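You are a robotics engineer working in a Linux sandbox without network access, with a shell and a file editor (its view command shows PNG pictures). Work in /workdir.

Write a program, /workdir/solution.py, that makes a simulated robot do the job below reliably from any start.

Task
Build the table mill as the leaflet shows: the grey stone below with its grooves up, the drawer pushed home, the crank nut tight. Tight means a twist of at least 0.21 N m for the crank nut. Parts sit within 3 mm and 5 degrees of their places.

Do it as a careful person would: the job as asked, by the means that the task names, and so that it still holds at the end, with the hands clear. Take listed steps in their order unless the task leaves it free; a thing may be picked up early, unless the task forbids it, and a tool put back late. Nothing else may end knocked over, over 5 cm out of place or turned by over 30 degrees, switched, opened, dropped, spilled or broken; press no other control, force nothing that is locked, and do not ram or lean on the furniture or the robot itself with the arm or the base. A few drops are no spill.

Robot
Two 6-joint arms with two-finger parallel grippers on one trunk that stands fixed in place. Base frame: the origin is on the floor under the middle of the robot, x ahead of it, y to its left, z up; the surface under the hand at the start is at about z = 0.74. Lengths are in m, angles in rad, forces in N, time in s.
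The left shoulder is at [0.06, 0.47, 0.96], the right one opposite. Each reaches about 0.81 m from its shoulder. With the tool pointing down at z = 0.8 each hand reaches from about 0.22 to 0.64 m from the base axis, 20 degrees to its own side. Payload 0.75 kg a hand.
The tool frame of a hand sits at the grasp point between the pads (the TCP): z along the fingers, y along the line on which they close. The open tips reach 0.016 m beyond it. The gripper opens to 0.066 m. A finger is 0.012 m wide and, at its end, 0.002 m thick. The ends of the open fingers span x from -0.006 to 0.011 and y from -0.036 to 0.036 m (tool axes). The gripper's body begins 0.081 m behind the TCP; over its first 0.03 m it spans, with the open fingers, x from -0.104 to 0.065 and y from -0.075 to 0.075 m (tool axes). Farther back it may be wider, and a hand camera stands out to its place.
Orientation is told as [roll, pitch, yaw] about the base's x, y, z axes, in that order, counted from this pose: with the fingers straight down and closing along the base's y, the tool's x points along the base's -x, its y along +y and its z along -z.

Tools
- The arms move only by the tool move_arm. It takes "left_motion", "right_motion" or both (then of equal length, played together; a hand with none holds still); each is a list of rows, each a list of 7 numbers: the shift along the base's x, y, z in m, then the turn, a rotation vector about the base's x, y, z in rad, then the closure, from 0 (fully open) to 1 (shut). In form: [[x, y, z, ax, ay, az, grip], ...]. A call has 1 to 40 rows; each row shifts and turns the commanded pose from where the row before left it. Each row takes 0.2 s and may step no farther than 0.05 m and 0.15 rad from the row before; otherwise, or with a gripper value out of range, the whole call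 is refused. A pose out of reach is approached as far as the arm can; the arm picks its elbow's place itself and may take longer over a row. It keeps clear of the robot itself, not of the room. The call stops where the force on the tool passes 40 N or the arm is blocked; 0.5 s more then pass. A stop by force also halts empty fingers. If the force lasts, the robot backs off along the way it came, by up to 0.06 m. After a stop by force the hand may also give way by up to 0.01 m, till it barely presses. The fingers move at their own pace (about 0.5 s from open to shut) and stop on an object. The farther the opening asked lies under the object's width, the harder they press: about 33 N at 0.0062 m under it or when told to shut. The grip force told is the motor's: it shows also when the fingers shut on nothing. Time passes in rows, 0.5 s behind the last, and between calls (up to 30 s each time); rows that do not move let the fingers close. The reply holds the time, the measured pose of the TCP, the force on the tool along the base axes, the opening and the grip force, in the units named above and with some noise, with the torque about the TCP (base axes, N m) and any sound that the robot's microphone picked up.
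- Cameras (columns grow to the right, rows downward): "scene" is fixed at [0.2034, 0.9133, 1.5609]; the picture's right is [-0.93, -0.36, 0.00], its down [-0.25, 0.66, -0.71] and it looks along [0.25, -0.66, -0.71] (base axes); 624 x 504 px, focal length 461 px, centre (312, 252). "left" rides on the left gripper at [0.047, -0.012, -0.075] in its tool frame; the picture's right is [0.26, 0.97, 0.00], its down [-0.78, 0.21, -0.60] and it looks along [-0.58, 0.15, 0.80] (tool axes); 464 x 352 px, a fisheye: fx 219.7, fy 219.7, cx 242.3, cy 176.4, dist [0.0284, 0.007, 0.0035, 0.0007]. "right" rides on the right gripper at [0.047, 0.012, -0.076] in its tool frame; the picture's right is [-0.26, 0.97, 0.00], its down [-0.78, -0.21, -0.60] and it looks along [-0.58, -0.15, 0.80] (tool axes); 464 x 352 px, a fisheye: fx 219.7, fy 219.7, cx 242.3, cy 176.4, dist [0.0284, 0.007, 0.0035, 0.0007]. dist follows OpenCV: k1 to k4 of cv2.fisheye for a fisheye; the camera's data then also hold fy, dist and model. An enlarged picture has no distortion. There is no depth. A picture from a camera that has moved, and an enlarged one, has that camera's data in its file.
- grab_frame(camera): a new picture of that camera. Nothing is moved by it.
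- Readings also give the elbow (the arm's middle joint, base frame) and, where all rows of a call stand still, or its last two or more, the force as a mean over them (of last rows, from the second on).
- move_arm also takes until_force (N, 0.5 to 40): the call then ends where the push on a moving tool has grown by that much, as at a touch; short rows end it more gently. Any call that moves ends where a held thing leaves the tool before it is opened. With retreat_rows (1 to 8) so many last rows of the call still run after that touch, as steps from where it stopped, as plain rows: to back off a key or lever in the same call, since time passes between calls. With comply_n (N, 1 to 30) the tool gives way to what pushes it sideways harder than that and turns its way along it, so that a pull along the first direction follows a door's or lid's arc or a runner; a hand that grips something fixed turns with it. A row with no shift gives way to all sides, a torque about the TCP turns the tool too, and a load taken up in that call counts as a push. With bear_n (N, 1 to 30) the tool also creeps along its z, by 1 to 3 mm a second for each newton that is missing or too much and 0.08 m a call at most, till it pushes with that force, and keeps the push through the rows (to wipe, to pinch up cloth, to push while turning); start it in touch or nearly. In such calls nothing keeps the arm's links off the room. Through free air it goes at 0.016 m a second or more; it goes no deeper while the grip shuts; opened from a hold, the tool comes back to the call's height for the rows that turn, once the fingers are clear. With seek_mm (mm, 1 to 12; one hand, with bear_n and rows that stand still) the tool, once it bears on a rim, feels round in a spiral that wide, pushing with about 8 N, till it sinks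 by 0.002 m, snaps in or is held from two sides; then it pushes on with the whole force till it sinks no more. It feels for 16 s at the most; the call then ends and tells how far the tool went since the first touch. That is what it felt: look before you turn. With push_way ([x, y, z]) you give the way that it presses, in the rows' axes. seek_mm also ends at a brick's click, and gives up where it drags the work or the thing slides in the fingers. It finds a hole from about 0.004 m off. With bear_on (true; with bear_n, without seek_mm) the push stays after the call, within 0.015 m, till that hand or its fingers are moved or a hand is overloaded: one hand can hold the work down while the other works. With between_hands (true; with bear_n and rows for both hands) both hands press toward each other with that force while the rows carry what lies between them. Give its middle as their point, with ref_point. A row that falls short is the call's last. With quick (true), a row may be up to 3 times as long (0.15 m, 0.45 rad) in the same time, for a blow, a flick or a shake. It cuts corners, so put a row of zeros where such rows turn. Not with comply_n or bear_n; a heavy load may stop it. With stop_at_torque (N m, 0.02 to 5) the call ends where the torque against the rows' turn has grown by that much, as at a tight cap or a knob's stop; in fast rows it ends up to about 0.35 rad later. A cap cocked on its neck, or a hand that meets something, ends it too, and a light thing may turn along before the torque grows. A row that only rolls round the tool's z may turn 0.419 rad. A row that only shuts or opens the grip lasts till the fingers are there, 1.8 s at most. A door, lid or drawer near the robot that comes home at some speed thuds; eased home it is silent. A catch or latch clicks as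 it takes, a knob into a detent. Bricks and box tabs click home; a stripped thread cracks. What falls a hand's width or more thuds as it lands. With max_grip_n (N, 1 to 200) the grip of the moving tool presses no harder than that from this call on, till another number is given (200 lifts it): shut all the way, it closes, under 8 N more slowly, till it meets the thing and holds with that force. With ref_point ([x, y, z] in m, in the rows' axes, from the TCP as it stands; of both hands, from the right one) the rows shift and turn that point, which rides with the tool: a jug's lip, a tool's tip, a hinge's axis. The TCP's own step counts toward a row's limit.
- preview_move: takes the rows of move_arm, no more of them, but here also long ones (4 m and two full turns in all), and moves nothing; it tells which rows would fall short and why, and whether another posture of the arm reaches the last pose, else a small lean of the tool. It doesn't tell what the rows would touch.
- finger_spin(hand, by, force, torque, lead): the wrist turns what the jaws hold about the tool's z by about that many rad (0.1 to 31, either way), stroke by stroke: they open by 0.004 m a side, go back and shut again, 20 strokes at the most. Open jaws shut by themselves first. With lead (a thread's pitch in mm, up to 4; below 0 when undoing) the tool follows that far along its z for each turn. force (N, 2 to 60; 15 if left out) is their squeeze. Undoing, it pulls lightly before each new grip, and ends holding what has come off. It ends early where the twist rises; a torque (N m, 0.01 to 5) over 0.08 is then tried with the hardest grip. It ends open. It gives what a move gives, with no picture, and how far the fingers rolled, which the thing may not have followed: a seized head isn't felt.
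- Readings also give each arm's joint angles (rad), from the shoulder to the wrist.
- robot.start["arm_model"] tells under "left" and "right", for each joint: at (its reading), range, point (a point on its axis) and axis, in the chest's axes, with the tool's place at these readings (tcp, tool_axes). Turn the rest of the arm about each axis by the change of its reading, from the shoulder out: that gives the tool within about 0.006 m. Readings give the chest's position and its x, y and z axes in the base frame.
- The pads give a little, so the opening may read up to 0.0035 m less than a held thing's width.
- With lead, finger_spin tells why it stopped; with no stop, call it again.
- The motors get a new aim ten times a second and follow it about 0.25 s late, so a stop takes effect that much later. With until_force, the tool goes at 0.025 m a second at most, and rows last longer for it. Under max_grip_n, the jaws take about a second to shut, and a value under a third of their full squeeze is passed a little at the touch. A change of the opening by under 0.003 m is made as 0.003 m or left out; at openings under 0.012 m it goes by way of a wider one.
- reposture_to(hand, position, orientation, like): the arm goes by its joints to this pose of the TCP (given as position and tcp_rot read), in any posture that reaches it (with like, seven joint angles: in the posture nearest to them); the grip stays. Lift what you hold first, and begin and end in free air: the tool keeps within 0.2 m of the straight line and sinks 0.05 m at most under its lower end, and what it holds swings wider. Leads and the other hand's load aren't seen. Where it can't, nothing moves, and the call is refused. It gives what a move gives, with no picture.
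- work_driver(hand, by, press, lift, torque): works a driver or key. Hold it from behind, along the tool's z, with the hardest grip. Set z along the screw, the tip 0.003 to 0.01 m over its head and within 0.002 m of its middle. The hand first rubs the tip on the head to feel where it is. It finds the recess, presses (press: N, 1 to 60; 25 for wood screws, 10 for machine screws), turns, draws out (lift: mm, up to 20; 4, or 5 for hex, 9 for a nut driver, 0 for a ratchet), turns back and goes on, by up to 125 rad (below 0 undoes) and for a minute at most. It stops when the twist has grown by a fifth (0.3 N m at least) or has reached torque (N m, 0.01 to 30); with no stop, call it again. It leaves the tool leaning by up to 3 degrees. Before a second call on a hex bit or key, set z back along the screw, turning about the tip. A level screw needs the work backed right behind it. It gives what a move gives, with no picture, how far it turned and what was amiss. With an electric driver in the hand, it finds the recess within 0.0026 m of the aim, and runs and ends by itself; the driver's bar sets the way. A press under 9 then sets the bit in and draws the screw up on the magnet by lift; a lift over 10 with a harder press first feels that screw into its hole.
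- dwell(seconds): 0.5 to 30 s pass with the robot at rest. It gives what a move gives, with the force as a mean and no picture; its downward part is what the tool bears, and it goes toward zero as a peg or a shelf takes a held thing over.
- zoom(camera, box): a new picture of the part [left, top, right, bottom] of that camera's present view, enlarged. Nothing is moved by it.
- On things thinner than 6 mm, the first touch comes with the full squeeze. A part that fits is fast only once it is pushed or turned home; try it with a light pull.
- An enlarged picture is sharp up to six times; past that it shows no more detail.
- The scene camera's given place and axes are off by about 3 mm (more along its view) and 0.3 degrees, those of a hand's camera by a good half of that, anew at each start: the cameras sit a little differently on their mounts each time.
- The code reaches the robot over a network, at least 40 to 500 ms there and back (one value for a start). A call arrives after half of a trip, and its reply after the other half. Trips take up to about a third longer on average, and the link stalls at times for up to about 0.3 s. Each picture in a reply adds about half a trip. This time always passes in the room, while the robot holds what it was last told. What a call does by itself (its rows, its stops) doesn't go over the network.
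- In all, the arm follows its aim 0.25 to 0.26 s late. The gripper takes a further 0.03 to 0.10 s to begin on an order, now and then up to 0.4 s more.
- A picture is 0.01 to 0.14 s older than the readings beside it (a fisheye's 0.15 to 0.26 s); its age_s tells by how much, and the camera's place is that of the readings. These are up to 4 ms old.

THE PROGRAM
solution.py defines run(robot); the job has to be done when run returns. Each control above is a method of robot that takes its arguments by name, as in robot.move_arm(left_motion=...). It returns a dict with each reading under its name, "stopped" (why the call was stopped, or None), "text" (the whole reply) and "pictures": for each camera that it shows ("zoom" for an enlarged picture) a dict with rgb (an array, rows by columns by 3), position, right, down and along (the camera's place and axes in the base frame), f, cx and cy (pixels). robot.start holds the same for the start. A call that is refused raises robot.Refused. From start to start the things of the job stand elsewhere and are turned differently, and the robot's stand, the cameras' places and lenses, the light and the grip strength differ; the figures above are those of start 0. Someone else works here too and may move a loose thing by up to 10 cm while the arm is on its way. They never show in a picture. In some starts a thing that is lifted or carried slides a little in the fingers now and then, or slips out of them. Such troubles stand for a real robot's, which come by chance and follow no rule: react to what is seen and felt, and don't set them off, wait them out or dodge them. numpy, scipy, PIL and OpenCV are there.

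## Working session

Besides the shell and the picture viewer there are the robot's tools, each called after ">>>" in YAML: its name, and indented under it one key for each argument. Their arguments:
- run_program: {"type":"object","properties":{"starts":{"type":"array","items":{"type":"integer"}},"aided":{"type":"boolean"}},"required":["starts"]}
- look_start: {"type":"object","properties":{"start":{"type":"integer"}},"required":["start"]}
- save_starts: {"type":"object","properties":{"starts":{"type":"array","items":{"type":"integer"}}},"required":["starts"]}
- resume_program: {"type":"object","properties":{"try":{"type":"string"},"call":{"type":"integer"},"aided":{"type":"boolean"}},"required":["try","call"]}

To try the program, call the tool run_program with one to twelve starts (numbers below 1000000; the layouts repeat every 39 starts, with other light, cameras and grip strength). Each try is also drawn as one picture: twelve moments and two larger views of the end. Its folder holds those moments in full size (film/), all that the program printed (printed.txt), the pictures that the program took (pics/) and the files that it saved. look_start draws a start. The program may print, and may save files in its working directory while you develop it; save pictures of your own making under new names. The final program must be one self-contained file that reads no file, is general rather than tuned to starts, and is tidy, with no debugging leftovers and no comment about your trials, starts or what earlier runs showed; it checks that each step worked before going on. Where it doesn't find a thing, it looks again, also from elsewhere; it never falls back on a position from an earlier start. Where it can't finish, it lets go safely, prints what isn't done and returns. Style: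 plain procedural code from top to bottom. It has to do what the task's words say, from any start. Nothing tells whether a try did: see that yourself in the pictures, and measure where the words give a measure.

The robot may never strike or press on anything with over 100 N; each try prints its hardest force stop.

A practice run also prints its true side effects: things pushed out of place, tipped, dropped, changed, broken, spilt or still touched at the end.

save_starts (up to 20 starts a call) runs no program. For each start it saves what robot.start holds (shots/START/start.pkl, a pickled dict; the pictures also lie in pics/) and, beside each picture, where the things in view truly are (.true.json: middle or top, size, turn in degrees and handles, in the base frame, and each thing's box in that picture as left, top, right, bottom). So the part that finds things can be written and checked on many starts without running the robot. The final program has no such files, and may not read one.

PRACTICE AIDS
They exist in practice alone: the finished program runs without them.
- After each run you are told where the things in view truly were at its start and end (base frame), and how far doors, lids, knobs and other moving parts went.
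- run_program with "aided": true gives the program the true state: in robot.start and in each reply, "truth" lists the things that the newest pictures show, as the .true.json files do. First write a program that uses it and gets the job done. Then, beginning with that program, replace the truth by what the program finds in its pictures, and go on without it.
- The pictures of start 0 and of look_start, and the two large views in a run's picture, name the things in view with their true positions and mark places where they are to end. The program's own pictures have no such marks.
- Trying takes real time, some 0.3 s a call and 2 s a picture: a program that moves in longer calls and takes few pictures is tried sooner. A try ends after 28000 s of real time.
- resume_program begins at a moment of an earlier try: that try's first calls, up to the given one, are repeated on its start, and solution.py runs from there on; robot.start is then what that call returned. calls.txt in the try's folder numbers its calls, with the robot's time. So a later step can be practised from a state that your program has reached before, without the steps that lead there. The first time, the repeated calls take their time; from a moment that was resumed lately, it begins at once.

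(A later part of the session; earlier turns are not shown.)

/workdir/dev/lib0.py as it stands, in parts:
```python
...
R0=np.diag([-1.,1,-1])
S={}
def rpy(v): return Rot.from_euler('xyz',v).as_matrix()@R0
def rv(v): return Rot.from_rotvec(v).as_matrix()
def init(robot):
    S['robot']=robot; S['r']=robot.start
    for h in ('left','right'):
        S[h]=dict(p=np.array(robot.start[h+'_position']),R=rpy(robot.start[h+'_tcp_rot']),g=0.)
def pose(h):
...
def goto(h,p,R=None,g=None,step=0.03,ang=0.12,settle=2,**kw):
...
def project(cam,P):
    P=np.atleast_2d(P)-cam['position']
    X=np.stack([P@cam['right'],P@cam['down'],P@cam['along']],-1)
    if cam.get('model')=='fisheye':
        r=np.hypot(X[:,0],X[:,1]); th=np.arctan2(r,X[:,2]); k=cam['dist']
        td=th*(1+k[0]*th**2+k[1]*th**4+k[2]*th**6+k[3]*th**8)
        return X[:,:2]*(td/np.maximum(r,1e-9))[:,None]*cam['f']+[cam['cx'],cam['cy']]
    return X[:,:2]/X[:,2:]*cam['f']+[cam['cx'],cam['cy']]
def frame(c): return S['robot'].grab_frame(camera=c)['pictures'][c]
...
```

View /workdir/tmp/a.png

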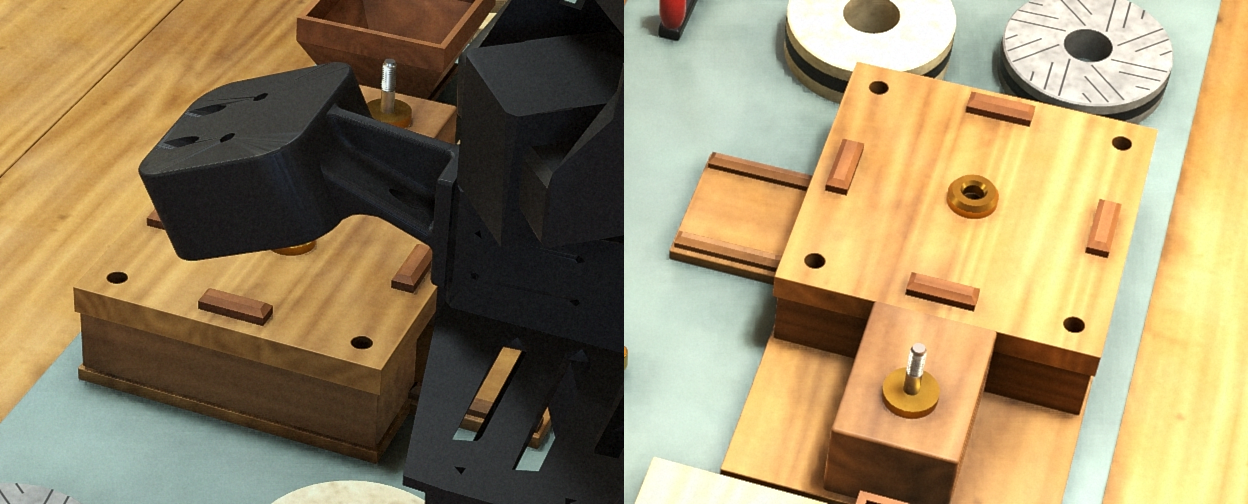

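```bash
cd /workdir; python3 - <<'E'
from PIL import Image
import pickle,numpy as np
ims=[]
for s in (2,25,5,6):
    o=pickle.load(open(f'runs/008_start{s}/looks.pkl','rb'))
    ims.append(o['base']['rgb'])
Image.fromarray(np.vstack([np.hstack(ims[:2]),np.hstack(ims[2:])])).save('tmp/a.png')
E
```

```text
(no output)
```

View /workdir/tmp/a.png

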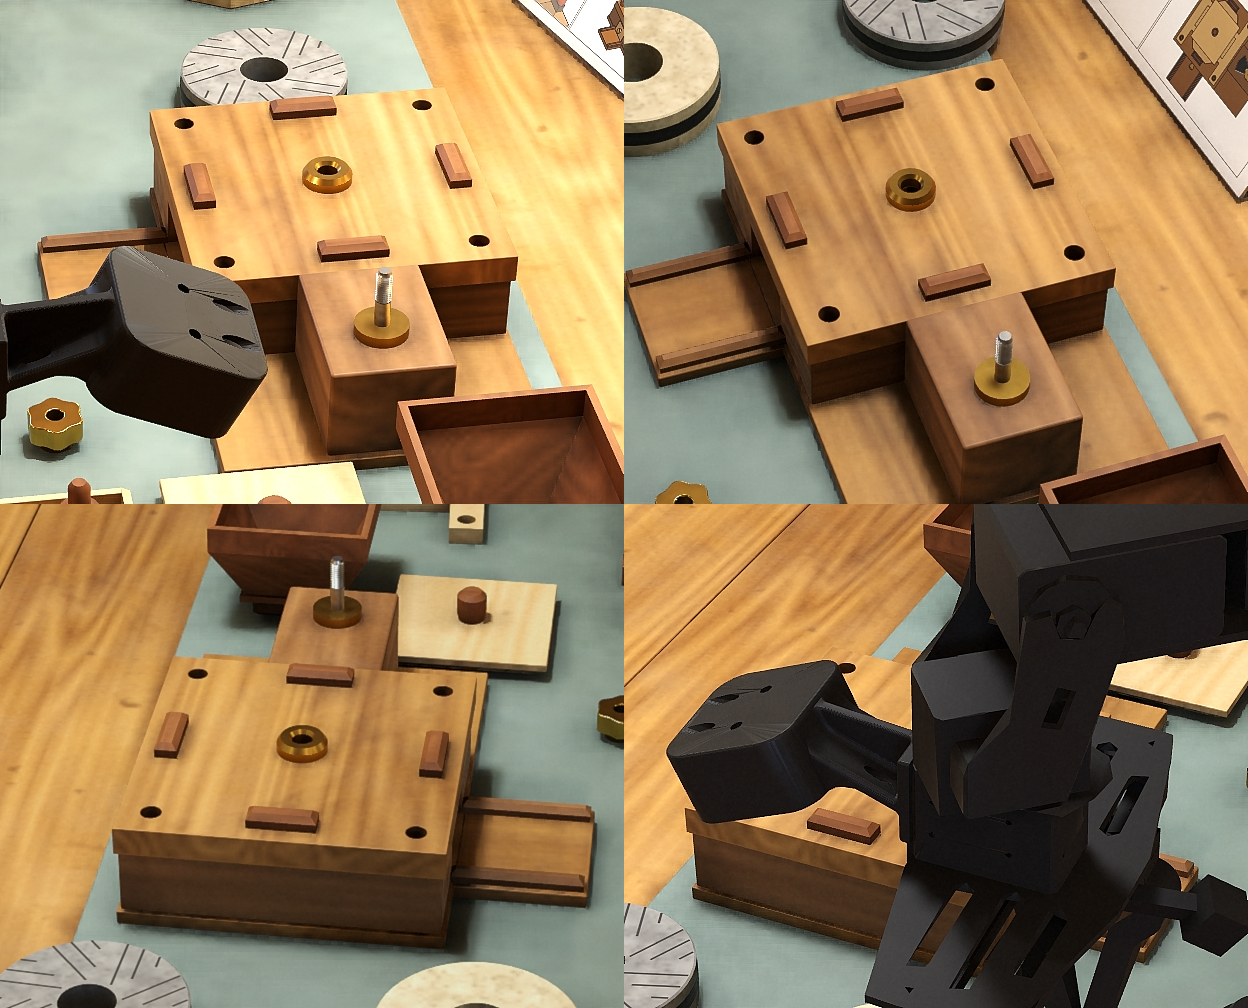

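```bash
cd /workdir; cat > tmp/tri.py <<'E'
exec(open('dev/lib0.py').read())
from scipy.optimize import least_squares
O={22:dict(hNL=(254,88),hFL=(497,143),hFR=(450,325),hNR=(190,261),cNL=(232,62),cFL=(532,130),cFR=(475,357),cNR=(150,282),stud=(294,348),wash=(288,390),bush=(349,189),
 trayNR=(46,256),bpFR2=(466,378),gNR=(208,428),gFR=(342,461),pNR=(97,470),cFRb=(472,377)),
2:dict(hNL=(184,124),hFL=(422,105),hFR=(479,241),hNR=(224,262),cNL=(150,110),cFL=(443,88),cFR=(517,257),stud=(384,272),wash=(382,323),bush=(327,167),gNR=(331,375),gFR=(456,364),pNR=(222,472),cFRb=(516,280),trayNL=(37,240)),
25:dict(hNL=(130,137),hFL=(361,84),hFR=(450,253),hNR=(205,314),cNL=(93,124),cFL=(378,59),cFR=(491,270),cNR=(183,346),stud=(381,336),wash=(378,378),bush=(287,183),gNR=(335,451),gFR=(459,416),trayNR=(36,380),cFRb=(489,288)),
5:dict(hNL=(416,328),hFL=(150,308),hFR=(198,170),hNR=(443,187),cNL=(448,348),cFL=(112,325),cFR=(172,153),cNR=(487,170),stud=(337,55),wash=(337,104),bush=(302,233),gFR=(290,84),gNR=(398,90),trayNL=(590,389),trayNR=(597,305))}
names=sorted({k for o in O.values() for k in o if sum(k in p for p in O.values())>1})
C={s:pickle.load(open(f'runs/008_start{s}/looks.pkl','rb'))['base'] for s in O}
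def res(x):
    P=x[:len(names)*3].reshape(-1,3); d=x[len(names)*3:].reshape(-1,6); r=[]
    for i,s in enumerate(O):
        c=dict(C[s]); R=rv(d[i,3:]); c['position']=c['position']+d[i,:3]
        for a in('right','down','along'): c[a]=R@c[a]
        for k,u in O[s].items():
            if k in names: r+=list(project(c,P[names.index(k)])[0]-u)
        r+=list(d[i,:3]/.003)+list(d[i,3:]/.004)
    return np.array(r)
s=least_squares(res,np.r_[np.tile([.53,.15,.8],len(names)),np.zeros(24)],loss='soft_l1',x_scale=0.001)
for k,p in zip(names,s.x.reshape(-1,3)): print(k,p)
print(np.sqrt(np.mean(s.fun**2)), s.x[len(names)*3:].reshape(-1,6))
E
python3 tmp/tri.py
```

```text
bush [0.5244 0.1634 0.8184]
cFL [0.6091 0.2476 0.8103]
cFR [0.6094 0.0779 0.8091]
cFRb [0.6101 0.0781 0.794 ]
cNL [0.4392 0.247  0.8111]
cNR [0.439  0.0762 0.8102]
gFR [ 0.557  -0.0076  0.8083]
gNR [ 0.4927 -0.008   0.8086]
hFL [0.5927 0.2309 0.8107]
hFR [0.5929 0.0947 0.8097]
hNL [0.4563 0.231  0.8104]
hNR [0.4564 0.095  0.8096]
pNR [ 0.4388 -0.0106  0.7549]
stud [0.5246 0.0229 0.847 ]
trayNL [0.3687 0.2019 0.7595]
trayNR [0.3696 0.1214 0.757 ]
wash [0.525  0.0228 0.815 ]
1.0615316472680822 [[-0.0009 -0.0005  0.0021  0.0051  0.0057  0.0009]
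 [-0.0014 -0.0018 -0.0002 -0.0009  0.0041  0.0036]
 [ 0.0021  0.0036 -0.0001  0.0005 -0.0064 -0.002 ]
 [ 0.0005 -0.0003 -0.0016  0.0026 -0.0024  0.0013]]
```

```bash
cd /workdir
cat >> dev/lib0.py <<'E'
L1,L2,L3,BEND=0.3058,0.3000,0.1997,0.1960
SH={'left':np.array([.06,.47,.96]),'right':np.array([.06,-.47,.96])}
def Rz(a): c,s=np.cos(a),np.sin(a); return np.array([[c,-s,0],[s,c,0],[0,0,1.]])
def Ry(a): c,s=np.cos(a),np.sin(a); return np.array([[c,0,s],[0,1.,0],[-s,0,c]])
def Rx(a): c,s=np.cos(a),np.sin(a); return np.array([[1.,0,0],[0,c,-s],[0,s,c]])
def canon(h,j):
    s=-1 if h=='left' else 1
    return np.array([s*j[0],j[1],j[3],s*j[4],j[5],s*j[6]])
def fk(h,q):
    A=Rz(q[0]); e=SH[h]+A@Ry(q[1]+BEND)[:,2]*L1
    F=A@Ry(q[1]+q[2]); w=e+F[:,2]*L2
    G=F@Rz(q[3]); R=G@Ry(q[4])@Rz(q[5])
    return w+R[:,2]*L3,R,np.array([SH[h],SH[h],e,w,w,w]),np.array([[0,0,1.],A[:,1],A[:,1],F[:,2],G[:,1],R[:,2]])
def ik(h,p,R):
    w=np.array(p)-R[:,2]*L3-SH[h]; d=np.linalg.norm(w)
    if d>L1+L2-1e-4: return None
    a=np.arctan2(w[1],w[0]); el=np.arccos((d*d-L1*L1-L2*L2)/(2*L1*L2))
    up=np.arctan2(np.hypot(w[0],w[1]),w[2])-np.arctan2(L2*np.sin(el),L1+L2*np.cos(el))
    M=(Rz(a)@Ry(up+el)).T@R
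    return np.array([a,up-BEND,el+BEND,np.arctan2(M[1,2],M[0,2]),np.arccos(np.clip(M[2,2],-1,1)),np.arctan2(M[2,1],-M[2,0])])
def tool(az,tilt,roll=0): return Rz(az)@Ry(-tilt)@R0@Rz(roll)
E
python3 - <<'E'
exec(open('/workdir/dev/lib0.py').read())
for s in (0,1,5):
  d=pickle.load(open(f'/workdir/shots/{s}/start.pkl','rb'))
  for h in('left','right'):
    q=canon(h,d['arm_model'][h]['at']); p,R,_,_=fk(h,q)
    print(p-d[h+'_position'],Rot.from_matrix(R@rpy(d[h+'_tcp_rot']).T).as_rotvec(),ik(h,d[h+'_position'],rpy(d[h+'_tcp_rot']))-q)
    c=d['pictures'][h]; C=np.array([c['right'],c['down'],c['along']]).T
    print('   cam',R.T@(c['position']-p),(R.T@C).T.ravel())
E
cat > dev/e1.py <<'E'
def run(robot):
    init(robot)
    rng=np.random.default_rng(1); out=[]
    goto('right',[0.3,-0.35,1.05],rpy([0,0,0]),step=0.05)
    for h in ('left','right'):
        n=0
        while n<40:
            if h=='left': p=np.array([rng.uniform(.3,.62),rng.uniform(0.0,.36),rng.uniform(.89,1.05)])
            else: p=np.array([rng.uniform(.3,.55),rng.uniform(-.15,.15),rng.uniform(.92,1.05)])
            R=tool(rng.uniform(-1.8,.8) if h=='left' else rng.uniform(-.3,2.0),rng.uniform(-.1,.8))
            R=Rz(0)@rv(rng.normal(0,.1,3))@R
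            q=ik(h,p,R)
            if q is None or q[2]<.55 or abs(q[3])>1.2 or q[4]<.4 or q[4]>2.1 or abs(q[5])>2.3: continue
            v=np.array([.525,.15,.81])-(p+R@[.047,0,-.075]); v=R.T@v/np.linalg.norm(v)
            if v@[-.35,0,.937]<.9: continue
            goto(h,p,R,step=.045,ang=.14)
            f=frame(h); r=dict(S['r']); r.pop('pictures'); 
            out.append(dict(h=h,cmd=(p,R),r=r,f=f)); n+=1
        if h=='left': goto('left',[0.35,0.5,1.05],rpy([0,0,0]),step=0.05)
    pickle.dump(out,open('cal.pkl','wb'))
E
cat dev/lib0.py dev/e1.py > solution.py
```

```text
[-0.0002 -0.     -0.0001] [ 0.0004 -0.     -0.0018] [ 0.0005  0.0002 -0.0006 -0.0003  0.0002 -0.0012]
   cam [ 0.0461 -0.0128 -0.0759] [ 0.2564  0.9665  0.0005 -0.7756  0.2061 -0.5964 -0.5767  0.1527  0.8027]
[-0.      0.      0.0001] [-0.0005  0.0007  0.0002] [ 0.     -0.001   0.0021 -0.0003 -0.0019  0.0002]
   cam [ 0.048   0.0126 -0.0749] [-0.2572  0.9664  0.0004 -0.7754 -0.2062 -0.5969 -0.5766 -0.1538  0.8023]
[-0.     -0.0002  0.    ] [-0.0001  0.0011 -0.0006] [-0.0001 -0.0009  0.0012  0.0009 -0.001  -0.0005]
   cam [ 0.0467 -0.0111 -0.076 ] [ 0.2567  0.9665 -0.0009 -0.7748  0.2053 -0.5979 -0.5777  0.1541  0.8016]
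[ 0.     -0.0002  0.0003] [-0.0001  0.0007  0.0005] [ 0.0004  0.0002  0.0005 -0.0005 -0.0012  0.0009]
   cam [ 0.0467  0.012  -0.0744] [-0.2568  0.9664 -0.0014 -0.7747 -0.2068 -0.5976 -0.5779 -0.1524  0.8018]
[-0.0003 -0.0001  0.0001] [ 0.0007  0.0016 -0.0009] [ 0.0005 -0.0003  0.0007 -0.0003 -0.0021 -0.0004]
   cam [ 0.0472 -0.0132 -0.0757] [ 0.2573  0.9664 -0.0003 -0.7753  0.2061 -0.5972 -0.577   0.1538  0.8021]
[-0.     -0.0001  0.0002] [0.0004 0.0005 0.0003] [ 0.0003  0.0003  0.     -0.0006 -0.0003  0.0007]
   cam [ 0.0472  0.0131 -0.0748] [-0.2564  0.9666 -0.0004 -0.7754 -0.2059 -0.597  -0.5771 -0.1528  0.8023]
```

>>> run_program:
  starts: [7,22,5]

```text
start 7: the program ran to its end; ended at 212 s after 162 calls; force stops 0; side effects: none; picture: runs/009_start7/film.png
truly, at the start (base frame, m): flour drawer middle [0.302, -0.045, 0.768], turned -72.0 degrees; bed stone middle [0.565, 0.398, 0.764], turned 98.0 degrees; mill spindle middle [0.35, 0.52, 0.784], turned -90.0 degrees; iron rynd middle [0.378, 0.467, 0.759], turned -178.0 degrees; runner stone middle [0.415, 0.335, 0.767], turned -90.0 degrees; stone case middle [0.545, 0.577, 0.789], turned 109.0 degrees; brass damsel middle [0.314, 0.498, 0.779], turned -80.0 degrees; turned leg middle [0.35, -0.165, 0.817], turned -90.0 degrees; turned leg middle [0.35, -0.215, 0.817], turned -90.0 degrees; turned leg middle [0.35, -0.265, 0.817], turned -90.0 degrees; turned leg middle [0.35, -0.315, 0.817], turned -90.0 degrees; hopper frame middle [0.57, -0.272, 0.758], turned -66.0 degrees; mill hopper middle [0.565, -0.105, 0.788], turned -90.0 degrees; hopper lid middle [0.455, -0.075, 0.767], turned -90.0 degrees; crank handle middle [0.316, 0.337, 0.775], turned -90.0 degrees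; crank nut middle [0.36, 0.025, 0.761], turned -90.0 degrees
truly, at the end (base frame, m): flour drawer middle [0.302, -0.045, 0.768], turned -72.0 degrees; bed stone middle [0.565, 0.398, 0.764], turned 98.0 degrees; mill spindle middle [0.35, 0.52, 0.784], turned -90.0 degrees; iron rynd middle [0.378, 0.467, 0.759], turned -178.0 degrees; runner stone middle [0.415, 0.335, 0.767], turned -90.0 degrees; stone case middle [0.545, 0.577, 0.789], turned 109.0 degrees; brass damsel middle [0.314, 0.498, 0.779], turned -80.0 degrees; turned leg middle [0.35, -0.165, 0.817], turned -90.0 degrees; turned leg middle [0.35, -0.215, 0.817], turned -90.0 degrees; turned leg middle [0.35, -0.265, 0.817], turned -90.0 degrees; turned leg middle [0.35, -0.315, 0.817], turned -90.0 degrees; hopper frame middle [0.57, -0.272, 0.758], turned -66.0 degrees; mill hopper middle [0.565, -0.105, 0.788], turned -90.0 degrees; hopper lid middle [0.455, -0.075, 0.767], turned -90.0 degrees; crank handle middle [0.316, 0.337, 0.775], turned -90.0 degrees; crank nut middle [0.36, 0.025, 0.761], turned -90.0 degrees

start 22: the program ran to its end; ended at 240 s after 162 calls; force stops 0; side effects: none; picture: runs/009_start22/film.png
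truly, at the start (base frame, m): flour drawer middle [0.294, -0.072, 0.768], turned 159.0 degrees; bed stone middle [0.56, 0.335, 0.764], turned -90.0 degrees; mill spindle middle [0.35, 0.52, 0.784], turned -90.0 degrees; iron rynd middle [0.304, 0.114, 0.759], turned -168.0 degrees; runner stone middle [0.433, 0.314, 0.767], turned -169.0 degrees; stone case middle [0.441, 0.547, 0.789], turned -89.0 degrees; brass damsel middle [0.323, 0.487, 0.779], turned 142.0 degrees; turned leg middle [0.35, -0.165, 0.817], turned -90.0 degrees; turned leg middle [0.35, -0.215, 0.817], turned -90.0 degrees; turned leg middle [0.35, -0.265, 0.817], turned -90.0 degrees; turned leg middle [0.35, -0.315, 0.817], turned -90.0 degrees; hopper frame middle [0.517, -0.309, 0.758], turned 179.0 degrees; mill hopper middle [0.565, -0.105, 0.788], turned -90.0 degrees; hopper lid middle [0.455, -0.075, 0.767], turned -90.0 degrees; crank handle middle [0.316, 0.337, 0.775], turned -90.0 degrees; crank nut middle [0.36, 0.025, 0.761], turned -90.0 degrees
truly, at the end (base frame, m): flour drawer middle [0.294, -0.072, 0.768], turned 159.0 degrees; bed stone middle [0.56, 0.335, 0.764], turned -90.0 degrees; mill spindle middle [0.35, 0.52, 0.784], turned -90.0 degrees; iron rynd middle [0.304, 0.114, 0.759], turned -168.0 degrees; runner stone middle [0.433, 0.314, 0.767], turned -169.0 degrees; stone case middle [0.441, 0.547, 0.789], turned -89.0 degrees; brass damsel middle [0.323, 0.487, 0.779], turned 142.0 degrees; turned leg middle [0.35, -0.165, 0.817], turned -90.0 degrees; turned leg middle [0.35, -0.215, 0.817], turned -90.0 degrees; turned leg middle [0.35, -0.265, 0.817], turned -90.0 degrees; turned leg middle [0.35, -0.315, 0.817], turned -90.0 degrees; hopper frame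 middle [0.517, -0.309, 0.758], turned 179.0 degrees; mill hopper middle [0.565, -0.105, 0.788], turned -90.0 degrees; hopper lid middle [0.455, -0.075, 0.767], turned -90.0 degrees; crank handle middle [0.316, 0.337, 0.775], turned -90.0 degrees; crank nut middle [0.36, 0.025, 0.761], turned -90.0 degrees

start 5: the program ran to its end; ended at 191 s after 162 calls; force stops 0; side effects: none; picture: runs/009_start5/film.png
truly, at the start (base frame, m): flour drawer middle [0.325, -0.1, 0.768], turned 63.0 degrees; bed stone middle [0.604, 0.335, 0.764], turned 177.0 degrees; mill spindle middle [0.35, 0.52, 0.784], turned -90.0 degrees; iron rynd middle [0.298, 0.461, 0.759], turned 35.0 degrees; runner stone middle [0.415, 0.335, 0.767], turned -90.0 degrees; stone case middle [0.581, 0.513, 0.789], turned -150.0 degrees; brass damsel middle [0.293, 0.537, 0.779], turned 122.0 degrees; turned leg middle [0.35, -0.165, 0.817], turned -90.0 degrees; turned leg middle [0.35, -0.215, 0.817], turned -90.0 degrees; turned leg middle [0.35, -0.265, 0.817], turned -90.0 degrees; turned leg middle [0.35, -0.315, 0.817], turned -90.0 degrees; hopper frame middle [0.542, -0.264, 0.758], turned -176.0 degrees; mill hopper middle [0.565, -0.105, 0.788], turned -90.0 degrees; hopper lid middle [0.455, -0.075, 0.767], turned -90.0 degrees; crank handle middle [0.316, 0.336, 0.775], turned -90.0 degrees; crank nut middle [0.36, 0.025, 0.761], turned -90.0 degrees
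truly, at the end (base frame, m): flour drawer middle [0.325, -0.1, 0.768], turned 63.0 degrees; bed stone middle [0.604, 0.335, 0.764], turned 177.0 degrees; mill spindle middle [0.35, 0.52, 0.784], turned -90.0 degrees; iron rynd middle [0.298, 0.461, 0.759], turned 35.0 degrees; runner stone middle [0.415, 0.335, 0.767], turned -90.0 degrees; stone case middle [0.581, 0.513, 0.789], turned -150.0 degrees; brass damsel middle [0.293, 0.537, 0.779], turned 122.0 degrees; turned leg middle [0.35, -0.165, 0.817], turned -90.0 degrees; turned leg middle [0.35, -0.215, 0.817], turned -90.0 degrees; turned leg middle [0.35, -0.265, 0.817], turned -90.0 degrees; turned leg middle [0.35, -0.315, 0.817], turned -90.0 degrees; hopper frame middle [0.542, -0.264, 0.758], turned -176.0 degrees; mill hopper middle [0.565, -0.105, 0.788], turned -90.0 degrees; hopper lid middle [0.455, -0.075, 0.767], turned -90.0 degrees; crank handle middle [0.316, 0.336, 0.775], turned -90.0 degrees; crank nut middle [0.36, 0.025, 0.761], turned -90.0 degrees
```

```bash
cd /workdir; ls -la --time-style=full-iso runs/009_start*/cal.pkl; python3 - <<'E'
exec(open('dev/lib0.py').read())
from PIL import Image
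o=pickle.load(open('runs/009_start7/cal.pkl','rb'))
Image.fromarray(np.vstack([np.hstack([o[i]['f']['rgb'] for i in r]) for r in ((0,1,2),(43,44,45))])).save('tmp/a.png')
for h in('left','right'):
    E=[]
    for d in o:
        if d['h']!=h: continue
        r=d['r']; p,R=d['cmd']
        q=ik(h,p,R); qm=ik(h,r[h+'_position'],rpy(r[h+'_tcp_rot']))
        E.append(np.r_[(r[h+'_position']-p)*1e3,np.degrees(Rot.from_matrix(rpy(r[h+'_tcp_rot'])@R.T).as_rotvec()),(qm-q)*1e3,r[h+'_mean force']])
    E=np.array(E); np.set_printoptions(precision=1)
    print(h); print(E[:6]); print(E[-3:]); print(E.mean(0)); print(E.std(0))
E
```

```text
-rw-r--r-- 1 agent agent 39407851 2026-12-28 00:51:24.176566587 +0000 runs/009_start22/cal.pkl
-rw-r--r-- 1 agent agent 39407379 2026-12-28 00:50:58.340565642 +0000 runs/009_start5/cal.pkl
-rw-r--r-- 1 agent agent 39407871 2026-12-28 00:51:09.936566066 +0000 runs/009_start7/cal.pkl
left
[[ -1.8  -0.9  -3.9  -0.1   2.5  -0.2   2.1  29.2 -35.5 -15.6  41.9 -21.5 -13.9   3.6  -4.4]
 [  0.8  -1.7 -13.   -0.3   2.3  -0.9   1.7  42.1 -26.6 -12.   28.9   0.8  14.9  -3.1   1.6]
 [ -0.3   4.1  -4.    0.9   0.1  -0.6   1.9  -6.7  25.7   5.7  -9.8   7.2  -4.1   9.2  -1.8]
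 [ -1.1   1.7  -5.1   0.3   0.1  -0.    0.1  -7.5  30.1   3.2 -17.7  -3.9  -9.4   9.4  -3.9]
 [  0.7  -0.5   0.9   0.4  -0.3  -0.6  -2.3   0.8  -1.    9.   -0.5   7.    1.3  -2.3   2.2]
 [ -5.6   3.   -4.3  -0.4   1.   -0.3   7.5  -5.1  21.6 -38.5   1.5  39.   -7.5   3.    0.4]]
[[  3.1  -3.3  -6.3   0.5   0.1  -0.4   1.3  21.8 -10.6   1.4  -3.6   8.3   5.9  -8.8   2.3]
 [ -0.4  -1.5  -2.5   1.1   0.1  -1.   -5.6  14.6 -14.4  10.8  11.   19.2  -7.3  12.9  -5.6]
 [ -1.3  -0.6  -4.    0.6   0.1   0.   -5.    4.    5.2   7.9  -0.7  -4.2 -12.6  11.   -4. ]]
[-0.5  1.2 -3.8  0.2  0.8 -0.4  4.3  8.   0.4 -7.1  7.3  9.  -3.6  3.  -1.6]
[ 2.1  2.2  2.8  0.7  0.8  0.3  6.2 13.8 20.4 15.1 15.8 14.5  7.4  6.2  2.1]
right
[[ -1.   -4.7  -1.2  -0.4   1.7   0.8 -13.1 -11.9  12.2  71.   -0.6 -68.5  -4.1  -8.8  -0.2]
 [  0.4  -3.9 -14.2  -1.4   1.2   1.  -11.3   8.   23.1  25.4 -17.  -34.3   0.9   0.1  -4.4]
 [ -3.8  -2.7   1.2  -0.2   2.5   0.7  -7.9   8.  -13.5   5.4  48.7  15.8  -8.   -5.1  -0.3]
 [ -0.4  -1.6   1.6  -0.1   0.1   0.1  -0.9  -6.1   5.3   0.7   2.2  -3.2  -6.7 -13.2  -5.9]
 [ -0.8   1.7   2.    0.3   1.1   0.3  -7.1   4.3 -13.9  30.7  16.5 -23.1   3.9   6.5   1.1]
 [  0.6  -3.6  -2.1  -0.2   1.2   0.6 -12.2  -1.8   5.4  26.8   8.3 -25.3  -5.8 -10.2  -3.3]]
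[[ -2.9  -3.6   1.   -0.1  -0.1   0.7   1.7 -23.7  38.2  -1.9 -15.8  -2.   -5.  -11.9  -2.4]
 [ -2.8   2.4  -1.6  -0.5   1.7   1.   -4.9  12.7 -20.7  48.   30.8 -43.1   3.9   8.    1.3]
 [ -3.2   2.1   8.3   0.9   0.8   0.9  -3.8 -10.5 -14.3  34.5  24.2 -30.2   0.2   0.5   2.8]]
[ -2.   -1.2  -1.5  -0.1   1.6   0.6  -7.4   5.3  -7.1  27.3  22.  -18.4  -2.7  -3.   -1.5]
[ 1.6  1.9  4.2  0.5  0.9  0.3  4.3 17.3 28.4 15.6 26.5 21.4  6.6  7.7  2.3]
```

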